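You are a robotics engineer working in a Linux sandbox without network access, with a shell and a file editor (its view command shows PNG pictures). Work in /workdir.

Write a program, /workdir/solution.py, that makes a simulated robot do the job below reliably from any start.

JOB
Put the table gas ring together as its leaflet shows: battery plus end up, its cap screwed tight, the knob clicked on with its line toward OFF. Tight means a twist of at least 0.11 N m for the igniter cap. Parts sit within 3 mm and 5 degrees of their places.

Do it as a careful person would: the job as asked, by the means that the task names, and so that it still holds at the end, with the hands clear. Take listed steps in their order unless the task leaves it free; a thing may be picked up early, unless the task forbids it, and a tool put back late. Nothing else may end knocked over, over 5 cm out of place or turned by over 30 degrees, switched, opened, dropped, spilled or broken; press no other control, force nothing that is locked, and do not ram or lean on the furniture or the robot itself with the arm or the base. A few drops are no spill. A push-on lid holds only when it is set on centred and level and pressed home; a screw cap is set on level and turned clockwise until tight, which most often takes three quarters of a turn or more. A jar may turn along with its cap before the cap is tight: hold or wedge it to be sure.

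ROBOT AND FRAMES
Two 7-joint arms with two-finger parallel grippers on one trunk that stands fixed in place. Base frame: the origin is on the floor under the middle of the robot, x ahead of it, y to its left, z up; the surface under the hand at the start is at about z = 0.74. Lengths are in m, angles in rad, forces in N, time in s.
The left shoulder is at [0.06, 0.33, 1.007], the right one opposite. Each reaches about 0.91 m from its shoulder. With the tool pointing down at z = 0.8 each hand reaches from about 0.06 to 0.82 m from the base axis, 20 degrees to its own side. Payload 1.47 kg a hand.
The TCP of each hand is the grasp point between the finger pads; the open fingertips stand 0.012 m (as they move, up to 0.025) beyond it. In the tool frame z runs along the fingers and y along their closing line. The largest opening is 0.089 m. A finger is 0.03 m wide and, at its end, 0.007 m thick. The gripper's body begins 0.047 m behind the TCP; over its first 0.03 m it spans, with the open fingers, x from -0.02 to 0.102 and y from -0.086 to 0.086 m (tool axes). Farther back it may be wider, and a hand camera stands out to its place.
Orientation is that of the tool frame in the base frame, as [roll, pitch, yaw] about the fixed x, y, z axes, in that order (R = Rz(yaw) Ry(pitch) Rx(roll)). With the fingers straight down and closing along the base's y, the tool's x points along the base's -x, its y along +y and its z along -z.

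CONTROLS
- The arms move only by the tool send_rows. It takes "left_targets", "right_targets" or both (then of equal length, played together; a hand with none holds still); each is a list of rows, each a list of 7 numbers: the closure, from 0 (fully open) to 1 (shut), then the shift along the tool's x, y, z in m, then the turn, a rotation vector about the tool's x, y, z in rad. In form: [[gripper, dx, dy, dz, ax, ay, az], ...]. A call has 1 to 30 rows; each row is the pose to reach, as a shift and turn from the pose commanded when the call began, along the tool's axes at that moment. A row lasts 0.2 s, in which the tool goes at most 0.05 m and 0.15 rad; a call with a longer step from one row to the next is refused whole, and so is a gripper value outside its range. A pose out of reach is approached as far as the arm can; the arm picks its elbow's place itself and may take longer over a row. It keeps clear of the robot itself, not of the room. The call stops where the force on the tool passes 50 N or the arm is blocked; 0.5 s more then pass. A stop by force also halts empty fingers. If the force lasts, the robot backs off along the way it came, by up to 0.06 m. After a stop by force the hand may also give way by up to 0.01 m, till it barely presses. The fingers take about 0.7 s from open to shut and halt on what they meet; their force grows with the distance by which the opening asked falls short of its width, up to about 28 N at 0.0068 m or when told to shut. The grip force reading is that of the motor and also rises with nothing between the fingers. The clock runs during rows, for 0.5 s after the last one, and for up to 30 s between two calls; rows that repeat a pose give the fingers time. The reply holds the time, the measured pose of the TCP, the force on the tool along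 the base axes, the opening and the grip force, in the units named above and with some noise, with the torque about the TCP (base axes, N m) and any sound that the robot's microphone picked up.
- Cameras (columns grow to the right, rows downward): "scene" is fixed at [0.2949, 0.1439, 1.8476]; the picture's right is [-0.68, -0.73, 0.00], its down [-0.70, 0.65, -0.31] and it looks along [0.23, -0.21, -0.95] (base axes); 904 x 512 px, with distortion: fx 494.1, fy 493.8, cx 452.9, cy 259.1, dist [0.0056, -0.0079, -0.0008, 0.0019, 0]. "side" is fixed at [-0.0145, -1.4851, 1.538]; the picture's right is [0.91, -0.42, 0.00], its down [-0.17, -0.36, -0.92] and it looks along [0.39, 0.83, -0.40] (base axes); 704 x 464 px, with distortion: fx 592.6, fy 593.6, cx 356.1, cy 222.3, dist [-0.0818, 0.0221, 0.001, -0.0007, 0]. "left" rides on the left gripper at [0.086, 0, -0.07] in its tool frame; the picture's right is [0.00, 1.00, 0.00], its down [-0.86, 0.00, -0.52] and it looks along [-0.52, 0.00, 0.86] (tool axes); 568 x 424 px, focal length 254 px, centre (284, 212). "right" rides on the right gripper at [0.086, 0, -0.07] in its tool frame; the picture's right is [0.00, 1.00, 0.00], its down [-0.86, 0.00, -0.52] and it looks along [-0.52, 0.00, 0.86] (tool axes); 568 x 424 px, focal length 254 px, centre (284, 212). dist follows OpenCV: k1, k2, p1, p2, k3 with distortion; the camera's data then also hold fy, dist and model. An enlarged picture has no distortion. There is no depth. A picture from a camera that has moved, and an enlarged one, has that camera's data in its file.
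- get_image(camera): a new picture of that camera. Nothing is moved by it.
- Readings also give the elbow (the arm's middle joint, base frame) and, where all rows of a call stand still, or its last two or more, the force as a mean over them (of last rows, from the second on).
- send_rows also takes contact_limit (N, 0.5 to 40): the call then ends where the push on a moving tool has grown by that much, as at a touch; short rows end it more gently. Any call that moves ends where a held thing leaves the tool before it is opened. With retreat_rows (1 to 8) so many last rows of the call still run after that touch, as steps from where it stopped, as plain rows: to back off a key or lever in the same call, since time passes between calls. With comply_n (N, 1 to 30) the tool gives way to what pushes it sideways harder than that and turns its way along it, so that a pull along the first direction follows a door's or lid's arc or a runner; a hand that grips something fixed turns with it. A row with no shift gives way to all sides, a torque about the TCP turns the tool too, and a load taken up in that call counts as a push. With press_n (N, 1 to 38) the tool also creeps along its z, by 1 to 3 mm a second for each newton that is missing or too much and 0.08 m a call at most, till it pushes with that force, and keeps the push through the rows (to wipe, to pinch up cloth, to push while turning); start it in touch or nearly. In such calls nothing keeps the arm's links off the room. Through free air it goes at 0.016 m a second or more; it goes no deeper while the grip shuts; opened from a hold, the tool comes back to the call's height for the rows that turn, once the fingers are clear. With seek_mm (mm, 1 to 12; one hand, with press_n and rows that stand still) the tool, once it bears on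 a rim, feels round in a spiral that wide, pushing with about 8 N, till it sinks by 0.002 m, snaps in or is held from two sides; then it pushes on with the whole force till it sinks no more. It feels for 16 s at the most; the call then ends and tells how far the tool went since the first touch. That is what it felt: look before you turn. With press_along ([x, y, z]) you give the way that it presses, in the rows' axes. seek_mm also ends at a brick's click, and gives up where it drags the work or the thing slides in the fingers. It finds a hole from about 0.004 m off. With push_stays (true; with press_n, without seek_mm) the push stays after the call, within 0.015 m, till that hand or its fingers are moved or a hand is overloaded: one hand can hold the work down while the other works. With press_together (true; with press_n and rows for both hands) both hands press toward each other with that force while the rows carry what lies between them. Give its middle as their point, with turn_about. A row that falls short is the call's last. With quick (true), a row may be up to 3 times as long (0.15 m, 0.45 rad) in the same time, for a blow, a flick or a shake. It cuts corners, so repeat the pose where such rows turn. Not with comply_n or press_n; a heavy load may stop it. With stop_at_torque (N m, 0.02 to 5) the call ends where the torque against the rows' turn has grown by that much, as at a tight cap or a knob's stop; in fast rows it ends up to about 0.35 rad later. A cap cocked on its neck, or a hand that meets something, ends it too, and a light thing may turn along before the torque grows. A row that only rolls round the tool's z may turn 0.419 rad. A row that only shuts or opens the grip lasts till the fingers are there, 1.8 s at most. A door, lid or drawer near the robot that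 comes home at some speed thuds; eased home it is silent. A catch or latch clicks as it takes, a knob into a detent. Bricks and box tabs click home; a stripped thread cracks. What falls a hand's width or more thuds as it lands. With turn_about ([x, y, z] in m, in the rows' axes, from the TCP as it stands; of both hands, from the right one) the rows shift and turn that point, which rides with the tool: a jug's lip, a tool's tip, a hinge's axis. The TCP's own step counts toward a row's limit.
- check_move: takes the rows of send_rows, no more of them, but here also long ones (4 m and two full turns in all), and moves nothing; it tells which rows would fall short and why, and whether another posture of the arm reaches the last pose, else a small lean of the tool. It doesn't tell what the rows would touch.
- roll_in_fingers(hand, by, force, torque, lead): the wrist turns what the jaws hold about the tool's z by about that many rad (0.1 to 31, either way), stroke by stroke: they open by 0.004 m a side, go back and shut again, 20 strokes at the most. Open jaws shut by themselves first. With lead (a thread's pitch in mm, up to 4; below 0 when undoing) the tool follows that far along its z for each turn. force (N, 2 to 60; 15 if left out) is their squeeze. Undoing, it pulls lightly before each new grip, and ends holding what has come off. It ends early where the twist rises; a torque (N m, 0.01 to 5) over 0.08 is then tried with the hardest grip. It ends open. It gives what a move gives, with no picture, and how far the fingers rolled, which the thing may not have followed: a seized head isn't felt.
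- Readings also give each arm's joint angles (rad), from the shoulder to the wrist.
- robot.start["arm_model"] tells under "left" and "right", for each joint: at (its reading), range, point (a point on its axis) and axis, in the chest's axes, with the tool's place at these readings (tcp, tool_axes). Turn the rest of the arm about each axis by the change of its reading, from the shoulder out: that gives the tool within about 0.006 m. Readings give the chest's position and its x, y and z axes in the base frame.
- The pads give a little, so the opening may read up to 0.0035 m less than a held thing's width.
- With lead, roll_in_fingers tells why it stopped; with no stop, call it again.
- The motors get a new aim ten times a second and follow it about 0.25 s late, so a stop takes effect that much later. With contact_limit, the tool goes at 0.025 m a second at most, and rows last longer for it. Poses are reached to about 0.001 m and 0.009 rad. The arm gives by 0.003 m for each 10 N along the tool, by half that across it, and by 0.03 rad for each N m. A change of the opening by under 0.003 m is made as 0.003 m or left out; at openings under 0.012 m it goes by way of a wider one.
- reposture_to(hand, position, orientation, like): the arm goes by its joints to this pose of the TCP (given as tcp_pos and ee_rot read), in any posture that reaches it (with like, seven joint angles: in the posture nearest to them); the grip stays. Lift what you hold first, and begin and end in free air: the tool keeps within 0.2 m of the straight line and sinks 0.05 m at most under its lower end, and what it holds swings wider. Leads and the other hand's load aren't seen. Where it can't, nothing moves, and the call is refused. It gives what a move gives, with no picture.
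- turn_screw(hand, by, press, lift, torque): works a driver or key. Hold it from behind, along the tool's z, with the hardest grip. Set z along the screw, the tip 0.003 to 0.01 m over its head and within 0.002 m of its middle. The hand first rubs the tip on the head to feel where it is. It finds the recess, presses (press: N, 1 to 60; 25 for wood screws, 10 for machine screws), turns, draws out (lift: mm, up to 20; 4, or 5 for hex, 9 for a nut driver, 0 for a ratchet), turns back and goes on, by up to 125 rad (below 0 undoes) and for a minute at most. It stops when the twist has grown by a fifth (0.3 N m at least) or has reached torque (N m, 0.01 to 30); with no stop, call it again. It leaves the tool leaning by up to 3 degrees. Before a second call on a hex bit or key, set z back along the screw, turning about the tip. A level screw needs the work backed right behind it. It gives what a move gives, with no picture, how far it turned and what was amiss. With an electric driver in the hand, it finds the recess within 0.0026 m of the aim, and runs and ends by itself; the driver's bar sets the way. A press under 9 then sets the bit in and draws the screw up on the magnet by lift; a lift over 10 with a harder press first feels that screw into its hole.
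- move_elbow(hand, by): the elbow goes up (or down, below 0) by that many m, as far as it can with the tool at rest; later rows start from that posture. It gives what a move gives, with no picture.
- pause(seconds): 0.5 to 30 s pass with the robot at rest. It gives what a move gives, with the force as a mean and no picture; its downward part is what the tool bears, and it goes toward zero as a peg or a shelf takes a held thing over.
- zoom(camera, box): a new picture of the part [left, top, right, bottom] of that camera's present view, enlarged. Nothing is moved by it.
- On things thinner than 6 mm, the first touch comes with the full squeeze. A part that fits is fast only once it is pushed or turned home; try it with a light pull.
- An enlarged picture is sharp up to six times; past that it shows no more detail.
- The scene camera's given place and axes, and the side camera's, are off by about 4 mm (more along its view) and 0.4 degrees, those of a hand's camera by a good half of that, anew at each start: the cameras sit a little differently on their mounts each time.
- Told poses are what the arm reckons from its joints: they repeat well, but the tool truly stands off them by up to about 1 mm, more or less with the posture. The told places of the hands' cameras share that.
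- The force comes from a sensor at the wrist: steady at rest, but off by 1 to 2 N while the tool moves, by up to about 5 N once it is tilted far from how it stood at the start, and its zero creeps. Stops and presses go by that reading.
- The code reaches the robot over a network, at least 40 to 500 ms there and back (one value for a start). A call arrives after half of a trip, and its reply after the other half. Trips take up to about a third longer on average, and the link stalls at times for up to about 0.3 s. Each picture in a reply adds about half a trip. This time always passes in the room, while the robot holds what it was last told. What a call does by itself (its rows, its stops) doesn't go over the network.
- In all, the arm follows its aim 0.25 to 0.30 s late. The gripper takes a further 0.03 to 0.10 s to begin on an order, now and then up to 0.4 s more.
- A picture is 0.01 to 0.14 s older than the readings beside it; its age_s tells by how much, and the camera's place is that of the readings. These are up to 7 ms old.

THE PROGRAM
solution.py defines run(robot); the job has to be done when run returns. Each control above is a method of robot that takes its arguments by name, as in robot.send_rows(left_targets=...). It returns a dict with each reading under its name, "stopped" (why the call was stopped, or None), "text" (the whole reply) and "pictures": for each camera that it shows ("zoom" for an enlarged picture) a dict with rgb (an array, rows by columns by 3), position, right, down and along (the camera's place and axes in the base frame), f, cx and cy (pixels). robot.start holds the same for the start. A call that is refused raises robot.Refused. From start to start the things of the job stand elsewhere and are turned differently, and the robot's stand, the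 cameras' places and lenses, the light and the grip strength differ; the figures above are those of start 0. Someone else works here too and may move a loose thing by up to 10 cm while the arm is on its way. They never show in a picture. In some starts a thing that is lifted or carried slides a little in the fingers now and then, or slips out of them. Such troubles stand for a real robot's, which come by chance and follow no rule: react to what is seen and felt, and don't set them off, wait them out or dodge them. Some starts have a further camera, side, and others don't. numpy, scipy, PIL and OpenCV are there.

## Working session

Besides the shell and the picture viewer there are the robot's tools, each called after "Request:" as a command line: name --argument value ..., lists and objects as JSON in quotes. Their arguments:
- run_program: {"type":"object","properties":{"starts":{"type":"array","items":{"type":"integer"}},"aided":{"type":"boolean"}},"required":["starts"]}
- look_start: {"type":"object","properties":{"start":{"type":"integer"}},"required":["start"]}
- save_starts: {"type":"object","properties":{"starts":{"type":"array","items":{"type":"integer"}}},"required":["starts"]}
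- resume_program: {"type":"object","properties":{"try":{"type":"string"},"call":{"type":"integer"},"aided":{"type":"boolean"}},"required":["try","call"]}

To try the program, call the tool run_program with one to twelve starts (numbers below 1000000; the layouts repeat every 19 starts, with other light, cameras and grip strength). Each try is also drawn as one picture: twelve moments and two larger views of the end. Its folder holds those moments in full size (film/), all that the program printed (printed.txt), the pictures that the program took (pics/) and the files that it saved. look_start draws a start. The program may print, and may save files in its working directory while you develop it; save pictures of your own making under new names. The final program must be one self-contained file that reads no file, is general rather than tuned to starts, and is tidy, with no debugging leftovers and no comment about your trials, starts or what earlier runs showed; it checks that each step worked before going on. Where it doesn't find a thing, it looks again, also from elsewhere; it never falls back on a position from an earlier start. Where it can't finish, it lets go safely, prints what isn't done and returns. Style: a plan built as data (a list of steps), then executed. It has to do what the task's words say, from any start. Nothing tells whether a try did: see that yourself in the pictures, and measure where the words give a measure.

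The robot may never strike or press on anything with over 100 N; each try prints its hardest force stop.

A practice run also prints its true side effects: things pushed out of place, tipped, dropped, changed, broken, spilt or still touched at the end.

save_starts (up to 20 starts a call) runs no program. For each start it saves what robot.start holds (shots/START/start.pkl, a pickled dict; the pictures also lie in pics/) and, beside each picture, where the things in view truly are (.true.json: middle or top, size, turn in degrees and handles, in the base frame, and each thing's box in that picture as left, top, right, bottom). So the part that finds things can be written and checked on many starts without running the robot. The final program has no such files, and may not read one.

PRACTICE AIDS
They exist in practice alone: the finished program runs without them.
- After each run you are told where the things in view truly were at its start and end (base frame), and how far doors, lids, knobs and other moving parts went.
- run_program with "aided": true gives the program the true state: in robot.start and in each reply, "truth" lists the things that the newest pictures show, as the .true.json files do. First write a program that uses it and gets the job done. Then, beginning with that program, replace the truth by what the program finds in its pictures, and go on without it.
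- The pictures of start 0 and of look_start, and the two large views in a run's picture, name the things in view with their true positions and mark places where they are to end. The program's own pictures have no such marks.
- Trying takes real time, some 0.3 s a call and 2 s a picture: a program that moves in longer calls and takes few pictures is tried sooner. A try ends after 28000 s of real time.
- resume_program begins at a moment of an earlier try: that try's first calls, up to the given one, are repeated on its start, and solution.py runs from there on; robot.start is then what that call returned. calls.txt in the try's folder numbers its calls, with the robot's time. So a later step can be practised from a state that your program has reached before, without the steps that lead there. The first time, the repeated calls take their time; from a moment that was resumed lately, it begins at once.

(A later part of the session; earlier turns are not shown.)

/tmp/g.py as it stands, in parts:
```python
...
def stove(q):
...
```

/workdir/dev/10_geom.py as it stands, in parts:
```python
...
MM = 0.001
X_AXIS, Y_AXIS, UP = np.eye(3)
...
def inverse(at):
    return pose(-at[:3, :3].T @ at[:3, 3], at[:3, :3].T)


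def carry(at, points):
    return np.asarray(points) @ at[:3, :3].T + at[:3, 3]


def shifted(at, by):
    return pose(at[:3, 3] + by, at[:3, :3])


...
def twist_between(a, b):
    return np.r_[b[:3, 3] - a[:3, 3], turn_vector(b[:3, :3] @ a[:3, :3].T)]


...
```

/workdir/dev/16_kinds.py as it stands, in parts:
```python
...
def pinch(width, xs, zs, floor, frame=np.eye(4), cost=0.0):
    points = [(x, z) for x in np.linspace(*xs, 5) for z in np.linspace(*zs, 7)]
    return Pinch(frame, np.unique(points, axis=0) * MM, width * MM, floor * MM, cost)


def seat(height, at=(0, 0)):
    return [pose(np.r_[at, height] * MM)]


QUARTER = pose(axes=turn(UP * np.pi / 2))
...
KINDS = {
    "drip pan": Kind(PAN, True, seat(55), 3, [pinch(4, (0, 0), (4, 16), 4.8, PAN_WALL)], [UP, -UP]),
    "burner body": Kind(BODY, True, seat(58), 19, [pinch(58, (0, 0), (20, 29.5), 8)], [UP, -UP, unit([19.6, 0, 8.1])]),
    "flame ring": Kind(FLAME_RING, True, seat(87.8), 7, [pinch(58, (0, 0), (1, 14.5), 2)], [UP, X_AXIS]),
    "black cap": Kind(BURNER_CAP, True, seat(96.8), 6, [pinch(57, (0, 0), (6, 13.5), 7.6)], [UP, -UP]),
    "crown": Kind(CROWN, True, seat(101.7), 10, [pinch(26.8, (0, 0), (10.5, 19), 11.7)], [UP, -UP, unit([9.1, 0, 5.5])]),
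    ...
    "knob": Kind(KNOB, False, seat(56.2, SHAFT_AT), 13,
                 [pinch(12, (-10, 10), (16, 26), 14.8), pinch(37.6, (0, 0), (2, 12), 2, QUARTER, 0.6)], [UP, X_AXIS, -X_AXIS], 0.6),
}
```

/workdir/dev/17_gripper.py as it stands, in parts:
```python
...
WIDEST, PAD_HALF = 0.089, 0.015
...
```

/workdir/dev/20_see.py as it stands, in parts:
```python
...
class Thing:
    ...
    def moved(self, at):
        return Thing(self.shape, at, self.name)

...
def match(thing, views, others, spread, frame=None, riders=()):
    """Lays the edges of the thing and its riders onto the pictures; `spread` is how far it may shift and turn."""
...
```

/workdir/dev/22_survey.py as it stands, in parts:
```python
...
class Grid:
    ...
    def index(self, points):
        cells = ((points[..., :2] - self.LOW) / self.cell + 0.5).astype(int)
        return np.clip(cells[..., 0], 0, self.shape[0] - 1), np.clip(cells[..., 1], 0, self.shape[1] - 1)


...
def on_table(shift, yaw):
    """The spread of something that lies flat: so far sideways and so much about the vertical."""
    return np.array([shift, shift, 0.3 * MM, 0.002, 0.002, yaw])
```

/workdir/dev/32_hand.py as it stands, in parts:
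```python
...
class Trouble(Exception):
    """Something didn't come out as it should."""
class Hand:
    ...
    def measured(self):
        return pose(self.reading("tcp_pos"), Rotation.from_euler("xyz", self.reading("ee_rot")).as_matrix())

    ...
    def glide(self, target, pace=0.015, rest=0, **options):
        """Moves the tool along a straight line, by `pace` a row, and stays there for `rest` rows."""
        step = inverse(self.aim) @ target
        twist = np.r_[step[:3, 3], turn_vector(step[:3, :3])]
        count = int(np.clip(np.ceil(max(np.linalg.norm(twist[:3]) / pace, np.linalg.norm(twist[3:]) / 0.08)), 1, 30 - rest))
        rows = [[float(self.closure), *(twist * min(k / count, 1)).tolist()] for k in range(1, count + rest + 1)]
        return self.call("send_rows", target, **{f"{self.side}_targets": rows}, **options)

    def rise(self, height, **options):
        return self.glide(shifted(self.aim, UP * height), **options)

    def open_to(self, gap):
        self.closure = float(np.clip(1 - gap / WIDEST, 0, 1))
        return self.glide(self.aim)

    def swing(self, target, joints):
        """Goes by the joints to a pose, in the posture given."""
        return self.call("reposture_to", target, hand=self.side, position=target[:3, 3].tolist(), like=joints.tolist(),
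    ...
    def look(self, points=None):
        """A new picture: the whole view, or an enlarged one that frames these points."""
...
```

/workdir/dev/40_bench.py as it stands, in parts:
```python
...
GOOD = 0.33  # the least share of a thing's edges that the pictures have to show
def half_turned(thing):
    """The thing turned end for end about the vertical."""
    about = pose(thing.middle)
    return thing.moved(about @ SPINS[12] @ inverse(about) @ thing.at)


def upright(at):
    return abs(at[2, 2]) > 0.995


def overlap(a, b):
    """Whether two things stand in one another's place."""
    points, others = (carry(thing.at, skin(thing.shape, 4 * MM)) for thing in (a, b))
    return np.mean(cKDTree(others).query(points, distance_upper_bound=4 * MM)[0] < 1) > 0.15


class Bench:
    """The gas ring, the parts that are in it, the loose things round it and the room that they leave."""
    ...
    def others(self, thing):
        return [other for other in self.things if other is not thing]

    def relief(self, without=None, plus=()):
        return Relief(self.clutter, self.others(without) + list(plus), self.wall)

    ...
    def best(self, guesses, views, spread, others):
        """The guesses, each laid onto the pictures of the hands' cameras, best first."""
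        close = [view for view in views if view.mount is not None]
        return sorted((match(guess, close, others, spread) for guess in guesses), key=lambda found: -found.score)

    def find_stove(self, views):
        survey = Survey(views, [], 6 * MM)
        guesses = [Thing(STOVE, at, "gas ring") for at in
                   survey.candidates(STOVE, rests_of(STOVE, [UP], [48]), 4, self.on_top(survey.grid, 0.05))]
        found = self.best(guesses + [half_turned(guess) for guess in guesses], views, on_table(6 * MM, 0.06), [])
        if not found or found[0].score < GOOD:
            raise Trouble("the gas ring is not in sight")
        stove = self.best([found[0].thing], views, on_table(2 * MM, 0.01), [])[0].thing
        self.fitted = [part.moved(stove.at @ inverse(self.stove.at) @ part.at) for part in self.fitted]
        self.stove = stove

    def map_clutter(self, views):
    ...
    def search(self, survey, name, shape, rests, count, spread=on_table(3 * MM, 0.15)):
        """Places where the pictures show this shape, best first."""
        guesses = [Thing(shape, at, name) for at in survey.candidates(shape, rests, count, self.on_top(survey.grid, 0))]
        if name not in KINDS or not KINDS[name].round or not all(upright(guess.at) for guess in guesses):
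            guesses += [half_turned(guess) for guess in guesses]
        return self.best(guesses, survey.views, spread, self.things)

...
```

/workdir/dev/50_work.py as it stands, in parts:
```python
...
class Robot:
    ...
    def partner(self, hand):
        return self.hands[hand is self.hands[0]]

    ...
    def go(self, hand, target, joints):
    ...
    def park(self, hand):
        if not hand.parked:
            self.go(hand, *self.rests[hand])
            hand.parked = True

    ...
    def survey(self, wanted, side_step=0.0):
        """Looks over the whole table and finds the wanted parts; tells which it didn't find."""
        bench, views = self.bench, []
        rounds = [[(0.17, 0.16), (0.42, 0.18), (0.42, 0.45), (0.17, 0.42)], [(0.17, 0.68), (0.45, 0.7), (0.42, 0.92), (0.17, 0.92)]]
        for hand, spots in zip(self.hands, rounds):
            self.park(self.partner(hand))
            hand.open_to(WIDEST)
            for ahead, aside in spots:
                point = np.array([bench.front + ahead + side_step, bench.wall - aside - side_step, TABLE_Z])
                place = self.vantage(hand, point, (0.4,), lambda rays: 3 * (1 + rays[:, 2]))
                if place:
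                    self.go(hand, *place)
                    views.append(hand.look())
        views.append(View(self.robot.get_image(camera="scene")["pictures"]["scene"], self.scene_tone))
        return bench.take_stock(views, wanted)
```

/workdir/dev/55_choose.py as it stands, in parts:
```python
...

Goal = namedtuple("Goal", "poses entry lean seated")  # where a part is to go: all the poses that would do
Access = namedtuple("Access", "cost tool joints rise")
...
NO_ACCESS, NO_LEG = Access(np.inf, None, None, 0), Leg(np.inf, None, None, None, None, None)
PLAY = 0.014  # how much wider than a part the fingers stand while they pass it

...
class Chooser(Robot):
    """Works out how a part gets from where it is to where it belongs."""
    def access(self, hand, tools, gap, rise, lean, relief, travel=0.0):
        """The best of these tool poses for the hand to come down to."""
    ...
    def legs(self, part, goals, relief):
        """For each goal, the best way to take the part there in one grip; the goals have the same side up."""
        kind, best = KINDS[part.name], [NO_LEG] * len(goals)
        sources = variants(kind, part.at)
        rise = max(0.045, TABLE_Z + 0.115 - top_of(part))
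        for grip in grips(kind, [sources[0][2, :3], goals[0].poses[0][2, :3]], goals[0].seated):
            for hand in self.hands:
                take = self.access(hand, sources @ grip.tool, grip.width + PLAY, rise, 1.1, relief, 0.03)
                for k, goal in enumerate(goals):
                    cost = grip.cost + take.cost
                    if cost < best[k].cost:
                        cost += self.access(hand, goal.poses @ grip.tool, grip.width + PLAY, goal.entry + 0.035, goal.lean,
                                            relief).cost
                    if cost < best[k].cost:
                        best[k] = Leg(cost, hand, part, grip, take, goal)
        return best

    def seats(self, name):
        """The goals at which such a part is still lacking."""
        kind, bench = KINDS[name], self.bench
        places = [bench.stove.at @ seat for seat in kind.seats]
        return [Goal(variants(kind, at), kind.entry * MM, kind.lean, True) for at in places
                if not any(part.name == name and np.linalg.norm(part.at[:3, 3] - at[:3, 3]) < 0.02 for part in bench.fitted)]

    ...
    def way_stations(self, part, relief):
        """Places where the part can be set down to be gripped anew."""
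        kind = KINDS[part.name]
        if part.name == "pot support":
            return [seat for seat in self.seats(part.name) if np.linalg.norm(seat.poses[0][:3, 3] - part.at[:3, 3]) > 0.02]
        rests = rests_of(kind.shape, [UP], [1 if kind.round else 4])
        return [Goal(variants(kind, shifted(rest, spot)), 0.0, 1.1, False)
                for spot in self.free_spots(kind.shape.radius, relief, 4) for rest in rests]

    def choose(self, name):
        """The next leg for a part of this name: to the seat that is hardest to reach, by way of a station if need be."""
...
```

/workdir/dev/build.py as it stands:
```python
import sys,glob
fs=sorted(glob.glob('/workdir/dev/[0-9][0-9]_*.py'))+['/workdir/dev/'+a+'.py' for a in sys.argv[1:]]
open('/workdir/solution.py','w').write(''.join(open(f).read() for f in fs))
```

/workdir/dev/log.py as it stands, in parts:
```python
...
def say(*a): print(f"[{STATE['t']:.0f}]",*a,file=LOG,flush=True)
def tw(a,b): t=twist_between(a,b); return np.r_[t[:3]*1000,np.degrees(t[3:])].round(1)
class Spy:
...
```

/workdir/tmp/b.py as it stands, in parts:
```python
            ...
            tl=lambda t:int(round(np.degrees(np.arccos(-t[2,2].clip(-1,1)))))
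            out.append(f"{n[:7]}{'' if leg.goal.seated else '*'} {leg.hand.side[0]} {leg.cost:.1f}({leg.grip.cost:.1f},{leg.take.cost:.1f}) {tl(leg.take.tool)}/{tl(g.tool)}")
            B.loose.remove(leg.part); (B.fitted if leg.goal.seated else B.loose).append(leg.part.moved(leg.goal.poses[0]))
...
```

```bash
cd /workdir && python3 - <<'E'
s=open('dev/16_kinds.py').read()
s=s.replace("[pinch(12, (-10, 10), (16, 26), 14.8), pinch(37.6, (0, 0), (2, 12), 2, QUARTER, 0.6)]","[pinch(12, (-10, 10), (18, 26), 16.5), pinch(37.6, (0, 0), (2, 12), 2, QUARTER, 1.5)]")
open('dev/16_kinds.py','w').write(s)
s=open('dev/55_choose.py').read()
s=s.replace("PLAY = 0.014  # how much wider than a part the fingers stand while they pass it","APPROACH, RELEASE = 0.014, 0.009  # how much wider than a part the fingers stand as they come to it and leave it")
s=s.replace("sources @ grip.tool, grip.width + PLAY","sources @ grip.tool, grip.width + APPROACH").replace("grip.width + PLAY, goal.entry","grip.width + RELEASE, goal.entry")
open('dev/55_choose.py','w').write(s)
s=open('dev/50_work.py').read()
s=s.replace('''            hand.open_to(WIDEST)
            for ahead''','''            for ahead''').replace('''                    self.go(hand, *place)
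                    views''','''                    self.go(hand, *place)
                    hand.open_to(WIDEST)
                    views''')
open('dev/50_work.py','w').write(s)
s=open('dev/32_hand.py').read()
s=s.replace('''        self.closure = float(np.clip(1 - gap / WIDEST, 0, 1))
        return self.glide(self.aim)
''','''        closure = float(np.clip(1 - gap / WIDEST, 0, 1))
        if closure != self.closure:
            self.closure = closure
            self.glide(self.aim)
''')
open('dev/32_hand.py','w').write(s)
s=open('dev/40_bench.py').read()
s=s.replace('''        stove = self.best([found[0].thing], views, on_table(2 * MM, 0.01), [])[0].thing
        self.fitted = [part.moved(stove.at @ inverse(self.stove.at) @ part.at) for part in self.fitted]
        self.stove = stove
''','''        self.move_stove(self.best([found[0].thing], views, on_table(2 * MM, 0.01), [])[0].thing)

    def move_stove(self, stove):
        self.fitted = [part.moved(stove.at @ inverse(self.stove.at) @ part.at) for part in self.fitted]
        self.stove = stove

    def track_stove(self, view, in_front=()):
        """Sets the gas ring to where this picture shows it."""
        found = match(self.stove, [view], self.loose + list(in_front), [1.5 * MM, 1.5 * MM, MM, 0.003, 0.003, 0.005],
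                      riders=self.fitted)
        if found.score < 0.75 * GOOD:
            raise Trouble("the gas ring is not where it was")
        self.move_stove(found.thing)

    def review(self, view, part):
        """Sets the part to where this picture shows it, and checks that the things round it are still there."""
        found = match(part, [view], self.others(part), on_table(4 * MM, 0 if is_spinless(part) else 0.08))
        if found.score < GOOD:
            raise Trouble(f"the {part.name} is not where it was")
        self.loose[self.loose.index(part)] = found.thing
        for other in self.loose:
            if other.name in KINDS and other is not found.thing and np.linalg.norm(other.middle - part.middle) < 0.2:
                _, score, seen = match(other, [view], self.others(other), on_table(3 * MM, 0.05))
                if seen > 40 and score < 0.4 * GOOD:
                    raise Trouble(f"the {other.name} is not where it was")
        return found.thing
''')
s=s.replace('''def overlap(a, b):''','''def is_spinless(thing):
    """Whether the thing looks the same however it is turned about the vertical."""
    return thing.name in KINDS and KINDS[thing.name].round and upright(thing.at)


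def overlap(a, b):''')
s=s.replace('''        if name not in KINDS or not KINDS[name].round or not all(upright(guess.at) for guess in guesses):
            guesses += [half_turned(guess) for guess in guesses]
''','''        guesses += [half_turned(guess) for guess in guesses if not is_spinless(guess)]
''')
open('dev/40_bench.py','w').write(s)
E
cat > dev/60_handle.py <<'E'


# ---------------------------------------------------------------- taking parts up and setting them down

TOUCH = 5.0  # N
IN_FINGERS = [2.5 * MM, 0.5 * MM, 3 * MM, 0.02, 0.08, 0.015]  # how far a held part may sit from where it was last seen


def misfit(part, at):
    """How far a part is from a pose, and by what angle."""
    angle = np.linalg.norm(twist_between(part.at, at)[3:])
    if KINDS[part.name].round:
        angle = np.arccos(np.clip(part.at[:3, 2] @ at[:3, 2], -1, 1))
    return np.linalg.norm(part.middle - carry(at, part.shape.middle)), angle


def surroundings(thing, margin):
    """Points that frame the thing with a margin."""
    return thing.middle + np.vstack([np.eye(3), -np.eye(3)]) * (thing.shape.radius + margin)


class Handler(Chooser):
    """Takes parts up and sets them down, looking before each move and checking after it."""

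    def see_held(self, hand, view):
        """Measures how the part sits between the fingers; tells where it is."""
        found = match(hand.held.moved(view.tool @ hand.held.at), [view], self.bench.things, IN_FINGERS, view.tool)
        if found.score < 0.6 * GOOD:
            raise Trouble(f"the {hand.held.name} sits askew in the fingers")
        hand.held = found.thing.moved(inverse(view.tool) @ found.thing.at)
        return found.thing

    def pick(self, hand, part, grip, take):
        self.park(self.partner(hand))
        self.go(hand, shifted(take.tool, UP * take.rise), take.joints)
        hand.open_to(grip.width + APPROACH)
        seen = self.bench.review(hand.look(), part)
        tool = seen.at @ inverse(part.at) @ take.tool
        hand.glide(shifted(tool, UP * take.rise))
        if hand.glide(tool, contact_limit=TOUCH) and hand.aim[2, 3] > tool[2, 3] + 1.5 * MM:
            raise Trouble(f"the fingers met something on their way to the {part.name}")
        hand.open_to(0)
        if not max(grip.width - 5 * MM, 0.5 * MM) < hand.gap < grip.width + 3 * MM:
            raise Trouble(f"the fingers missed the {part.name}")
        self.bench.loose.remove(seen)
        hand.held, hand.held_gap, hand.held_width = seen.moved(inverse(hand.aim) @ seen.at), hand.gap, grip.width

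    def lift(self, hand, height):
        """Draws the part up, along its own axis if it stands in something."""
        axis = (hand.aim @ hand.held.at)[:3, 2]
        if hand.glide(shifted(hand.aim, (axis if axis[2] > 0.99 else UP) * 0.025), pace=0.008) or hand.rise(height - 0.025):
            raise Trouble(f"the {hand.held.name} is caught")
        self.see_held(hand, hand.look(surroundings(hand.held.moved(hand.aim @ hand.held.at), 0)))

    def bring(self, hand, goal):
        """Carries the held part to above its goal; tells the pose that it is to have there."""
        over = self.access(hand, goal.poses @ inverse(hand.held.at), hand.held_width + RELEASE, goal.entry + 0.035,
                           goal.lean + 0.15, self.bench.relief(), 0.15)
        if over.cost == np.inf:
            raise Trouble(f"the {hand.held.name} can't be set down as it is held")
        self.go(hand, shifted(over.tool, UP * over.rise), over.joints)
        return over.tool @ hand.held.at

    def line_up(self, hand, target, height):
        """Steers the held part to this height over its seat, by pictures that show both; tells where the seat is."""
        for _ in range(4):
            on_stove = inverse(self.bench.stove.at) @ target
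            view = hand.look(surroundings(hand.held.moved(target), 0.12))
            self.bench.track_stove(view, [self.see_held(hand, view)])
            target = self.bench.stove.at @ on_stove
            wanted = shifted(target, UP * height) @ inverse(hand.held.at)
            error = np.linalg.norm(carry(wanted, hand.held.at[:3, 3]) - carry(view.tool, hand.held.at[:3, 3]))
            if error > 0.4 * MM and hand.glide(wanted @ inverse(view.tool) @ hand.aim, pace=0.008, contact_limit=TOUCH):
                raise Trouble(f"the {hand.held.name} met something over its seat")
            if error < 1.5 * MM:
                break
        return target

    def lacking(self, hand, target):
        """How far the held part still is above the target."""
        return (hand.measured() @ hand.held.at)[2, 3] - target[2, 3]

    def lower(self, hand, target):
        """Lets the held part down until it bears on something."""
        hand.rise(-self.lacking(hand, target) - 2 * MM, pace=0.003, contact_limit=TOUCH)

    def feel_in(self, hand, force):
        """Searches for the opening by touch, and pushes the part in."""
        hand.glide(hand.aim, rest=2, press_n=force, seek_mm=3, press_along=(-hand.aim[2, :3]).tolist())
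        hand.aim = hand.measured()

    def set_in(self, hand, goal):
        """Puts the held part into its seat, without letting go; tells where the seat is."""
        target = self.bring(hand, goal)
        for _ in range(3):
            target = self.line_up(hand, target, goal.entry + 6 * MM)
            self.lower(hand, target)
            if self.lacking(hand, target) > 2 * MM:
                self.feel_in(hand, 8)
            if self.lacking(hand, target) < max(2 * MM, goal.entry - 6 * MM):
                return target
            hand.rise(goal.entry + 8 * MM - self.lacking(hand, target), pace=0.005)
        raise Trouble(f"the {hand.held.name} doesn't go into its seat")

    def let_go(self, hand):
        """Opens the fingers and takes them up and away; the part is loose again."""
        part, hand.held = hand.held.moved(hand.measured() @ hand.held.at), None
        self.bench.loose.append(part)
        hand.open_to(hand.held_width + RELEASE)
        hand.rise(0.05, pace=0.01)
        return part

    def confirm(self, hand, part, target, seated):
        """Checks in a picture that the part lies as it should."""
        bench = self.bench
        view = hand.look(surroundings(part, 0.1))
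        bench.loose.remove(part)
        if seated:
            on_stove = inverse(bench.stove.at) @ target
            bench.track_stove(view, [part])
            target = bench.stove.at @ on_stove
        found = match(part.moved(target), [view], bench.things, [2 * MM, 2 * MM, 1.5 * MM, 0.03, 0.03, 0.05 * (not KINDS[part.name].round)])
        distance, angle = misfit(found.thing, target)
        if found.score < 0.75 * GOOD or seated and (distance > 2.8 * MM or angle > 0.085):
            bench.loose.append(found.thing)
            raise Trouble(f"the {part.name} doesn't lie as it should")
        if seated:
            bench.fitted.append(part.moved(target))
        else:
            bench.loose.append(found.thing)

    def fetch(self, name):
        """Gets a part of this name into a hand, in a grip in which it can go to its seat; tells the hand and the seat."""
        for _ in range(4):
            _, hand, part, grip, take, goal = self.choose(name)
            self.pick(hand, part, grip, take)
            self.lift(hand, take.rise)
            if goal.final:
                return hand, goal
            if goal.seated:
                target = self.set_in(hand, goal)
            else:
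                target = self.bring(hand, goal)
                self.lower(hand, target)
            self.confirm(hand, self.let_go(hand), target, False)
        raise Trouble(f"no grip on the {name} will do")

    def fit(self, name):
        hand, goal = self.fetch(name)
        target = self.set_in(hand, goal)
        self.confirm(hand, self.let_go(hand), target, True)
E
python3 - <<'E'
s=open('/workdir/dev/55_choose.py').read()
s=s.replace('"poses entry lean seated")','"poses entry lean seated final")').replace("kind.lean, True)","kind.lean, True, True)").replace("0.0, 1.1, False)","0.0, 1.1, False, False)")
s=s.replace("return [seat for seat in self.seats(part.name) if np.linalg.norm(seat.poses[0][:3, 3] - part.at[:3, 3]) > 0.02]","return [seat._replace(final=False) for seat in self.seats(part.name)\n                    if np.linalg.norm(seat.poses[0][:3, 3] - part.at[:3, 3]) > 0.02]")
open('/workdir/dev/55_choose.py','w').write(s)
E
sed -i 's/+PLAY/+RELEASE/; s/leg.goal.seated/leg.goal.final/g' tmp/b.py; python3 tmp/b.py 0 2 4 & python3 tmp/b.py 11 13 16; wait
```

```text
11 10 drip pa l 1.3(0.8,0.3) 10/10; burner  r 4.2(0.0,2.7) 45/45; flame r r 2.0(0.8,0.4) 15/15; black c r 2.2(1.4,0.4) 15/15; crown l 0.9(0.8,0.0) 0/0; wind sh l 1.5(0.1,0.3) 0/0; pot sup l 1.2(0.2,0.6) 17/15; pot sup l 2.2(0.2,1.1) 33/30; pot sup r 3.1(0.2,1.5) 33/30; pot sup r 1.0(0.3,0.7) 3/0; battery l 1.2(0.2,0.3) 0/0; !!igniter cap; knob l 2.1(2.1,0.0) 0/0
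13 11 drip pa l 2.0(0.8,0.9) 10/10; burner  l 0.3(0.1,0.2) 0/0; flame r r 1.7(0.6,0.8) 0/0; black c r 2.3(1.0,1.2) 0/0; crown r 0.9(0.8,0.1) 0/0; wind sh l 1.7(0.1,0.5) 0/0; pot sup r 0.4(0.3,0.1) 2/0; pot sup l 0.3(0.3,0.1) 3/0; pot sup l 1.1(0.2,0.6) 17/15; pot sup r 0.7(0.3,0.5) 3/0; battery r 0.5(0.2,0.3) 0/0; !!igniter cap; knob r 2.1(1.1,0.4) 15/15
16 15 drip pa l 1.3(0.8,0.3) 10/10; burner  l 0.5(0.1,0.5) 0/0; flame r r 3.3(0.9,1.3) 30/30; black c l 1.0(1.0,0.0) 0/0; crown r 3.4(1.3,1.4) 30/30; wind sh l 1.3(0.1,0.2) 0/0; pot sup l 1.1(0.2,0.5) 17/15; pot sup l 1.3(0.2,0.8) 17/15; pot sup l 2.3(0.2,1.1) 32/30; pot sup r 0.6(0.3,0.3) 3/0; battery l 0.6(0.2,0.4) 0/0; igniter* l 3.2(0.0,1.0) 30/60; igniter l 0.4(0.1,0.0) 0/0; knob l 2.0(1.1,0.6) 15/15
0 14 drip pa l 1.4(0.8,0.3) 10/11; burner  r 0.1(0.1,0.1) 0/0; flame r r 1.0(0.6,0.2) 0/0; black c r 1.3(1.0,0.3) 0/0; crown r 3.6(1.3,1.6) 30/30; wind sh l 1.9(0.1,0.7) 0/0; pot sup r 1.8(0.2,0.6) 17/15; pot sup r 1.3(0.2,0.7) 18/15; pot sup r 0.6(0.3,0.1) 2/0; pot sup r 0.4(0.3,0.1) 2/0; battery r 0.6(0.2,0.4) 0/0; igniter* l 4.8(0.2,3.8) 60/30; igniter r 0.4(0.1,0.0) 0/0; knob l 2.1(2.1,0.0) 0/0
2 15 drip pa l 1.4(0.8,0.3) 10/10; burner  r 0.5(0.1,0.5) 0/0; flame r r 1.2(0.6,0.3) 0/0; black c r 1.8(1.0,0.8) 0/0; crown r 1.1(0.8,0.2) 0/0; wind sh r 2.2(0.1,0.7) 15/15; pot sup r 1.2(0.2,0.7) 18/15; pot sup r 0.7(0.3,0.1) 2/0; pot sup r 0.4(0.3,0.1) 2/0; pot sup r 0.4(0.3,0.1) 3/0; battery r 0.3(0.2,0.0) 0/0; igniter* r 3.2(0.0,0.9) 30/60; igniter r 0.5(0.1,0.1) 0/0; knob r 1.9(1.1,0.5) 15/15
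4 13 drip pa l 1.4(0.8,0.3) 10/10; burner  l 0.1(0.1,0.0) 0/0; flame r r 1.1(0.6,0.2) 0/0; black c r 1.4(1.0,0.4) 0/0; crown r 2.0(1.2,0.5) 15/15; wind sh l 2.3(0.1,1.1) 0/0; pot sup r 0.6(0.3,0.3) 3/0; pot sup r 0.5(0.3,0.1) 3/0; pot sup r 0.4(0.3,0.1) 2/0; pot sup r 0.4(0.3,0.1) 3/0; battery r 0.3(0.2,0.1) 0/0; igniter* r 3.5(0.0,1.2) 30/60; igniter l 0.5(0.1,0.1) 0/0; knob r 2.6(2.1,0.6) 0/0
```

```bash
cd /workdir && cat >> dev/log.py <<'E'
_match=match; QUIET=[True]
def match(thing,views,others,spread,frame=None,riders=()):
    f=_match(thing,views,others,spread,frame,riders)
    if len(views)==1 and thing.name and not QUIET[0]:
        say('     see',thing.name,round(f.score,2),int(f.seen),'moved',tw(thing.at,f.thing.at),'at',(f.thing.middle*1000).round(1))
    return f
_stock=Bench.take_stock
def take_stock(s,views,wanted):
    QUIET[0]=True; t=time.time(); m=_stock(s,views,wanted); QUIET[0]=False
    say('STOCK missing',m,round(time.time()-t),[(t.name,(t.middle*1000).round().astype(int).tolist(),round(t.at[2,2],2)) for t in s.loose])
    STATE['stock']=STATE.get('stock',0)+1
    pickle.dump((s.stove.at,[(t.name,t.at) for t in s.loose],s.clutter,[(t.name,t.at) for t in s.fitted]),open(f"bench{STATE['stock']}.pkl",'wb'))
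    return m
Bench.take_stock=take_stock
_choose=Chooser.choose
def choose(s,name):
    t=time.time(); l=_choose(s,name); say('LEG',name,l.hand.side,round(l.cost,1),'tilt',int(np.degrees(np.arccos(-l.take.tool[2,2].clip(-1,1)))),'final' if l.goal.final else 'station',(l.goal.poses[0][:3,3]*1000).round(),round(time.time()-t),'s'); return l
Chooser.choose=choose
_lack=Handler.lacking
def lacking(s,h,t):
    v=_lack(s,h,t); say('     lacking',round(v*1000,1)); return v
Handler.lacking=lacking
E
cat > dev/t2.py <<'E'
def run(robot):
    spy=Spy(robot); R=Handler(spy); t=time.time()
    order=["drip pan","burner body","flame ring","black cap","crown","wind shield"]+["pot support"]*4+["battery"]
    miss=R.survey(list(KINDS)+['pot support']*3)
    pickle.dump(dict(pics=spy.pics,start=robot.start),open('survey.pkl','wb'))
    try:
        for n in order: R.fit(n)
        n='all'
    except Trouble as e: print('TROUBLE',e); say('TROUBLE',e)
    print('missing',miss,n,'t',STATE['t'],round(time.time()-t))
E
python3 dev/build.py log t2 && python3 -c "import solution"
```

```text
(no output)
```

Request:
run_program --starts '[2,4]' --aided true

```text
start 2: the program ran to its end; ended at 288 s after 180 calls; force stops 0; side effects: none; picture: runs/009_start2/film.png
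truly, at the start (base frame, m): drip pan middle [0.629, 0.279, 0.748], turned 88.0 degrees; burner body middle [0.484, -0.362, 0.758], turned 94.0 degrees; brass flame ring middle [0.571, -0.356, 0.747], turned 176.0 degrees; black burner cap middle [0.393, -0.427, 0.747], turned -72.0 degrees; small brass crown middle [0.526, -0.2, 0.751], turned 106.0 degrees; wind shield ring middle [0.442, 0.304, 0.76], turned 51.0 degrees; pot support middle [0.661, -0.204, 0.789], turned 4.0 degrees; pot support middle [0.665, -0.256, 0.789], turned 4.0 degrees; pot support middle [0.668, -0.308, 0.789], turned 4.0 degrees; pot support middle [0.672, -0.36, 0.789], turned 4.0 degrees; battery middle [0.59, -0.248, 0.765], turned 55.0 degrees; igniter cap middle [0.454, -0.21, 0.755], turned 100.0 degrees; gas knob middle [0.476, -0.291, 0.754], turned 3.0 degrees; pump head middle [0.436, -0.535, 0.751], turned -90.0 degrees; wooden cell stand middle [0.415, -0.04, 0.75], turned -90.0 degrees; soap pump middle [0.655, -0.53, 0.824], turned -90.0 degrees
truly, at the end (base frame, m): drip pan middle [0.579, 0.04, 0.804], turned 26.0 degrees; burner body middle [0.58, 0.041, 0.819], turned -162.0 degrees; brass flame ring middle [0.58, 0.041, 0.838], turned -136.0 degrees; black burner cap middle [0.581, 0.042, 0.847], turned -14.0 degrees; small brass crown middle [0.581, 0.042, 0.856], turned 137.0 degrees; wind shield ring middle [0.58, 0.04, 0.819], turned -10.0 degrees; pot support middle [0.661, -0.204, 0.789], turned 4.0 degrees; pot support middle [0.632, 0.092, 0.835], turned 45.0 degrees; pot support middle [0.668, -0.308, 0.789], turned 4.0 degrees; pot support middle [0.672, -0.36, 0.789], turned 4.0 degrees; battery middle [0.59, -0.248, 0.765], turned 55.0 degrees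; igniter cap middle [0.454, -0.21, 0.755], turned 100.0 degrees; gas knob middle [0.476, -0.291, 0.754], turned 3.0 degrees; table gas ring middle [0.591, 0.01, 0.784], turned -90.0 degrees; gas ring leaflet middle [0.889, 0.045, 0.873], turned -98.0 degrees; wooden cell stand middle [0.415, -0.04, 0.75], turned -90.0 degrees
TROUBLE the pot support doesn't lie as it should
missing [] pot support t 287.4 254

start 4: the program ran to its end; ended at 251 s after 159 calls; force stops 0; side effects: none; picture: runs/009_start4/film.png
truly, at the start (base frame, m): drip pan middle [0.578, 0.302, 0.748], turned -98.0 degrees; burner body middle [0.411, -0.192, 0.758], turned 144.0 degrees; brass flame ring middle [0.525, -0.436, 0.747], turned -5.0 degrees; black burner cap middle [0.495, -0.279, 0.747], turned -92.0 degrees; small brass crown middle [0.784, -0.301, 0.751], turned 92.0 degrees; wind shield ring middle [0.371, 0.254, 0.76], turned 79.0 degrees; pot support middle [0.592, -0.175, 0.789], turned 6.0 degrees; pot support middle [0.598, -0.227, 0.789], turned 6.0 degrees; pot support middle [0.603, -0.279, 0.789], turned 6.0 degrees; pot support middle [0.608, -0.331, 0.789], turned 6.0 degrees; battery middle [0.391, 0.054, 0.765], turned 49.0 degrees; igniter cap middle [0.34, 0.054, 0.755], turned -133.0 degrees; gas knob middle [0.473, -0.35, 0.754], turned 74.0 degrees; table gas ring middle [0.541, 0.01, 0.784], turned -90.0 degrees; soap pump middle [0.605, -0.53, 0.824], turned -90.0 degrees; wooden drying block middle [0.605, -0.252, 0.754], turned -84.0 degrees
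truly, at the end (base frame, m): drip pan middle [0.531, 0.04, 0.804], turned -110.0 degrees; burner body middle [0.53, 0.04, 0.819], turned -170.0 degrees; brass flame ring middle [0.53, 0.04, 0.838], turned 14.0 degrees; black burner cap middle [0.53, 0.041, 0.847], turned -138.0 degrees; small brass crown middle [0.531, 0.041, 0.856], turned 152.0 degrees; wind shield ring middle [0.531, 0.039, 0.819], turned 46.0 degrees; pot support middle [0.592, -0.175, 0.789], turned 6.0 degrees; pot support middle [0.598, -0.227, 0.789], turned 6.0 degrees; pot support middle [0.603, -0.279, 0.789], turned 6.0 degrees; pot support middle [0.608, -0.331, 0.789], turned 6.0 degrees; battery middle [0.391, 0.054, 0.765], turned 49.0 degrees; igniter cap middle [0.34, 0.054, 0.755], turned -133.0 degrees; gas knob middle [0.473, -0.35, 0.754], turned 74.0 degrees; table gas ring middle [0.541, 0.01, 0.784], turned -90.0 degrees; gas ring leaflet middle [0.808, -0.03, 0.873], turned -86.0 degrees; wooden cell stand middle [0.365, -0.04, 0.75], turned -90.0 degrees
TROUBLE the wind shield doesn't lie as it should
missing [] wind shield t 250.4 230
```

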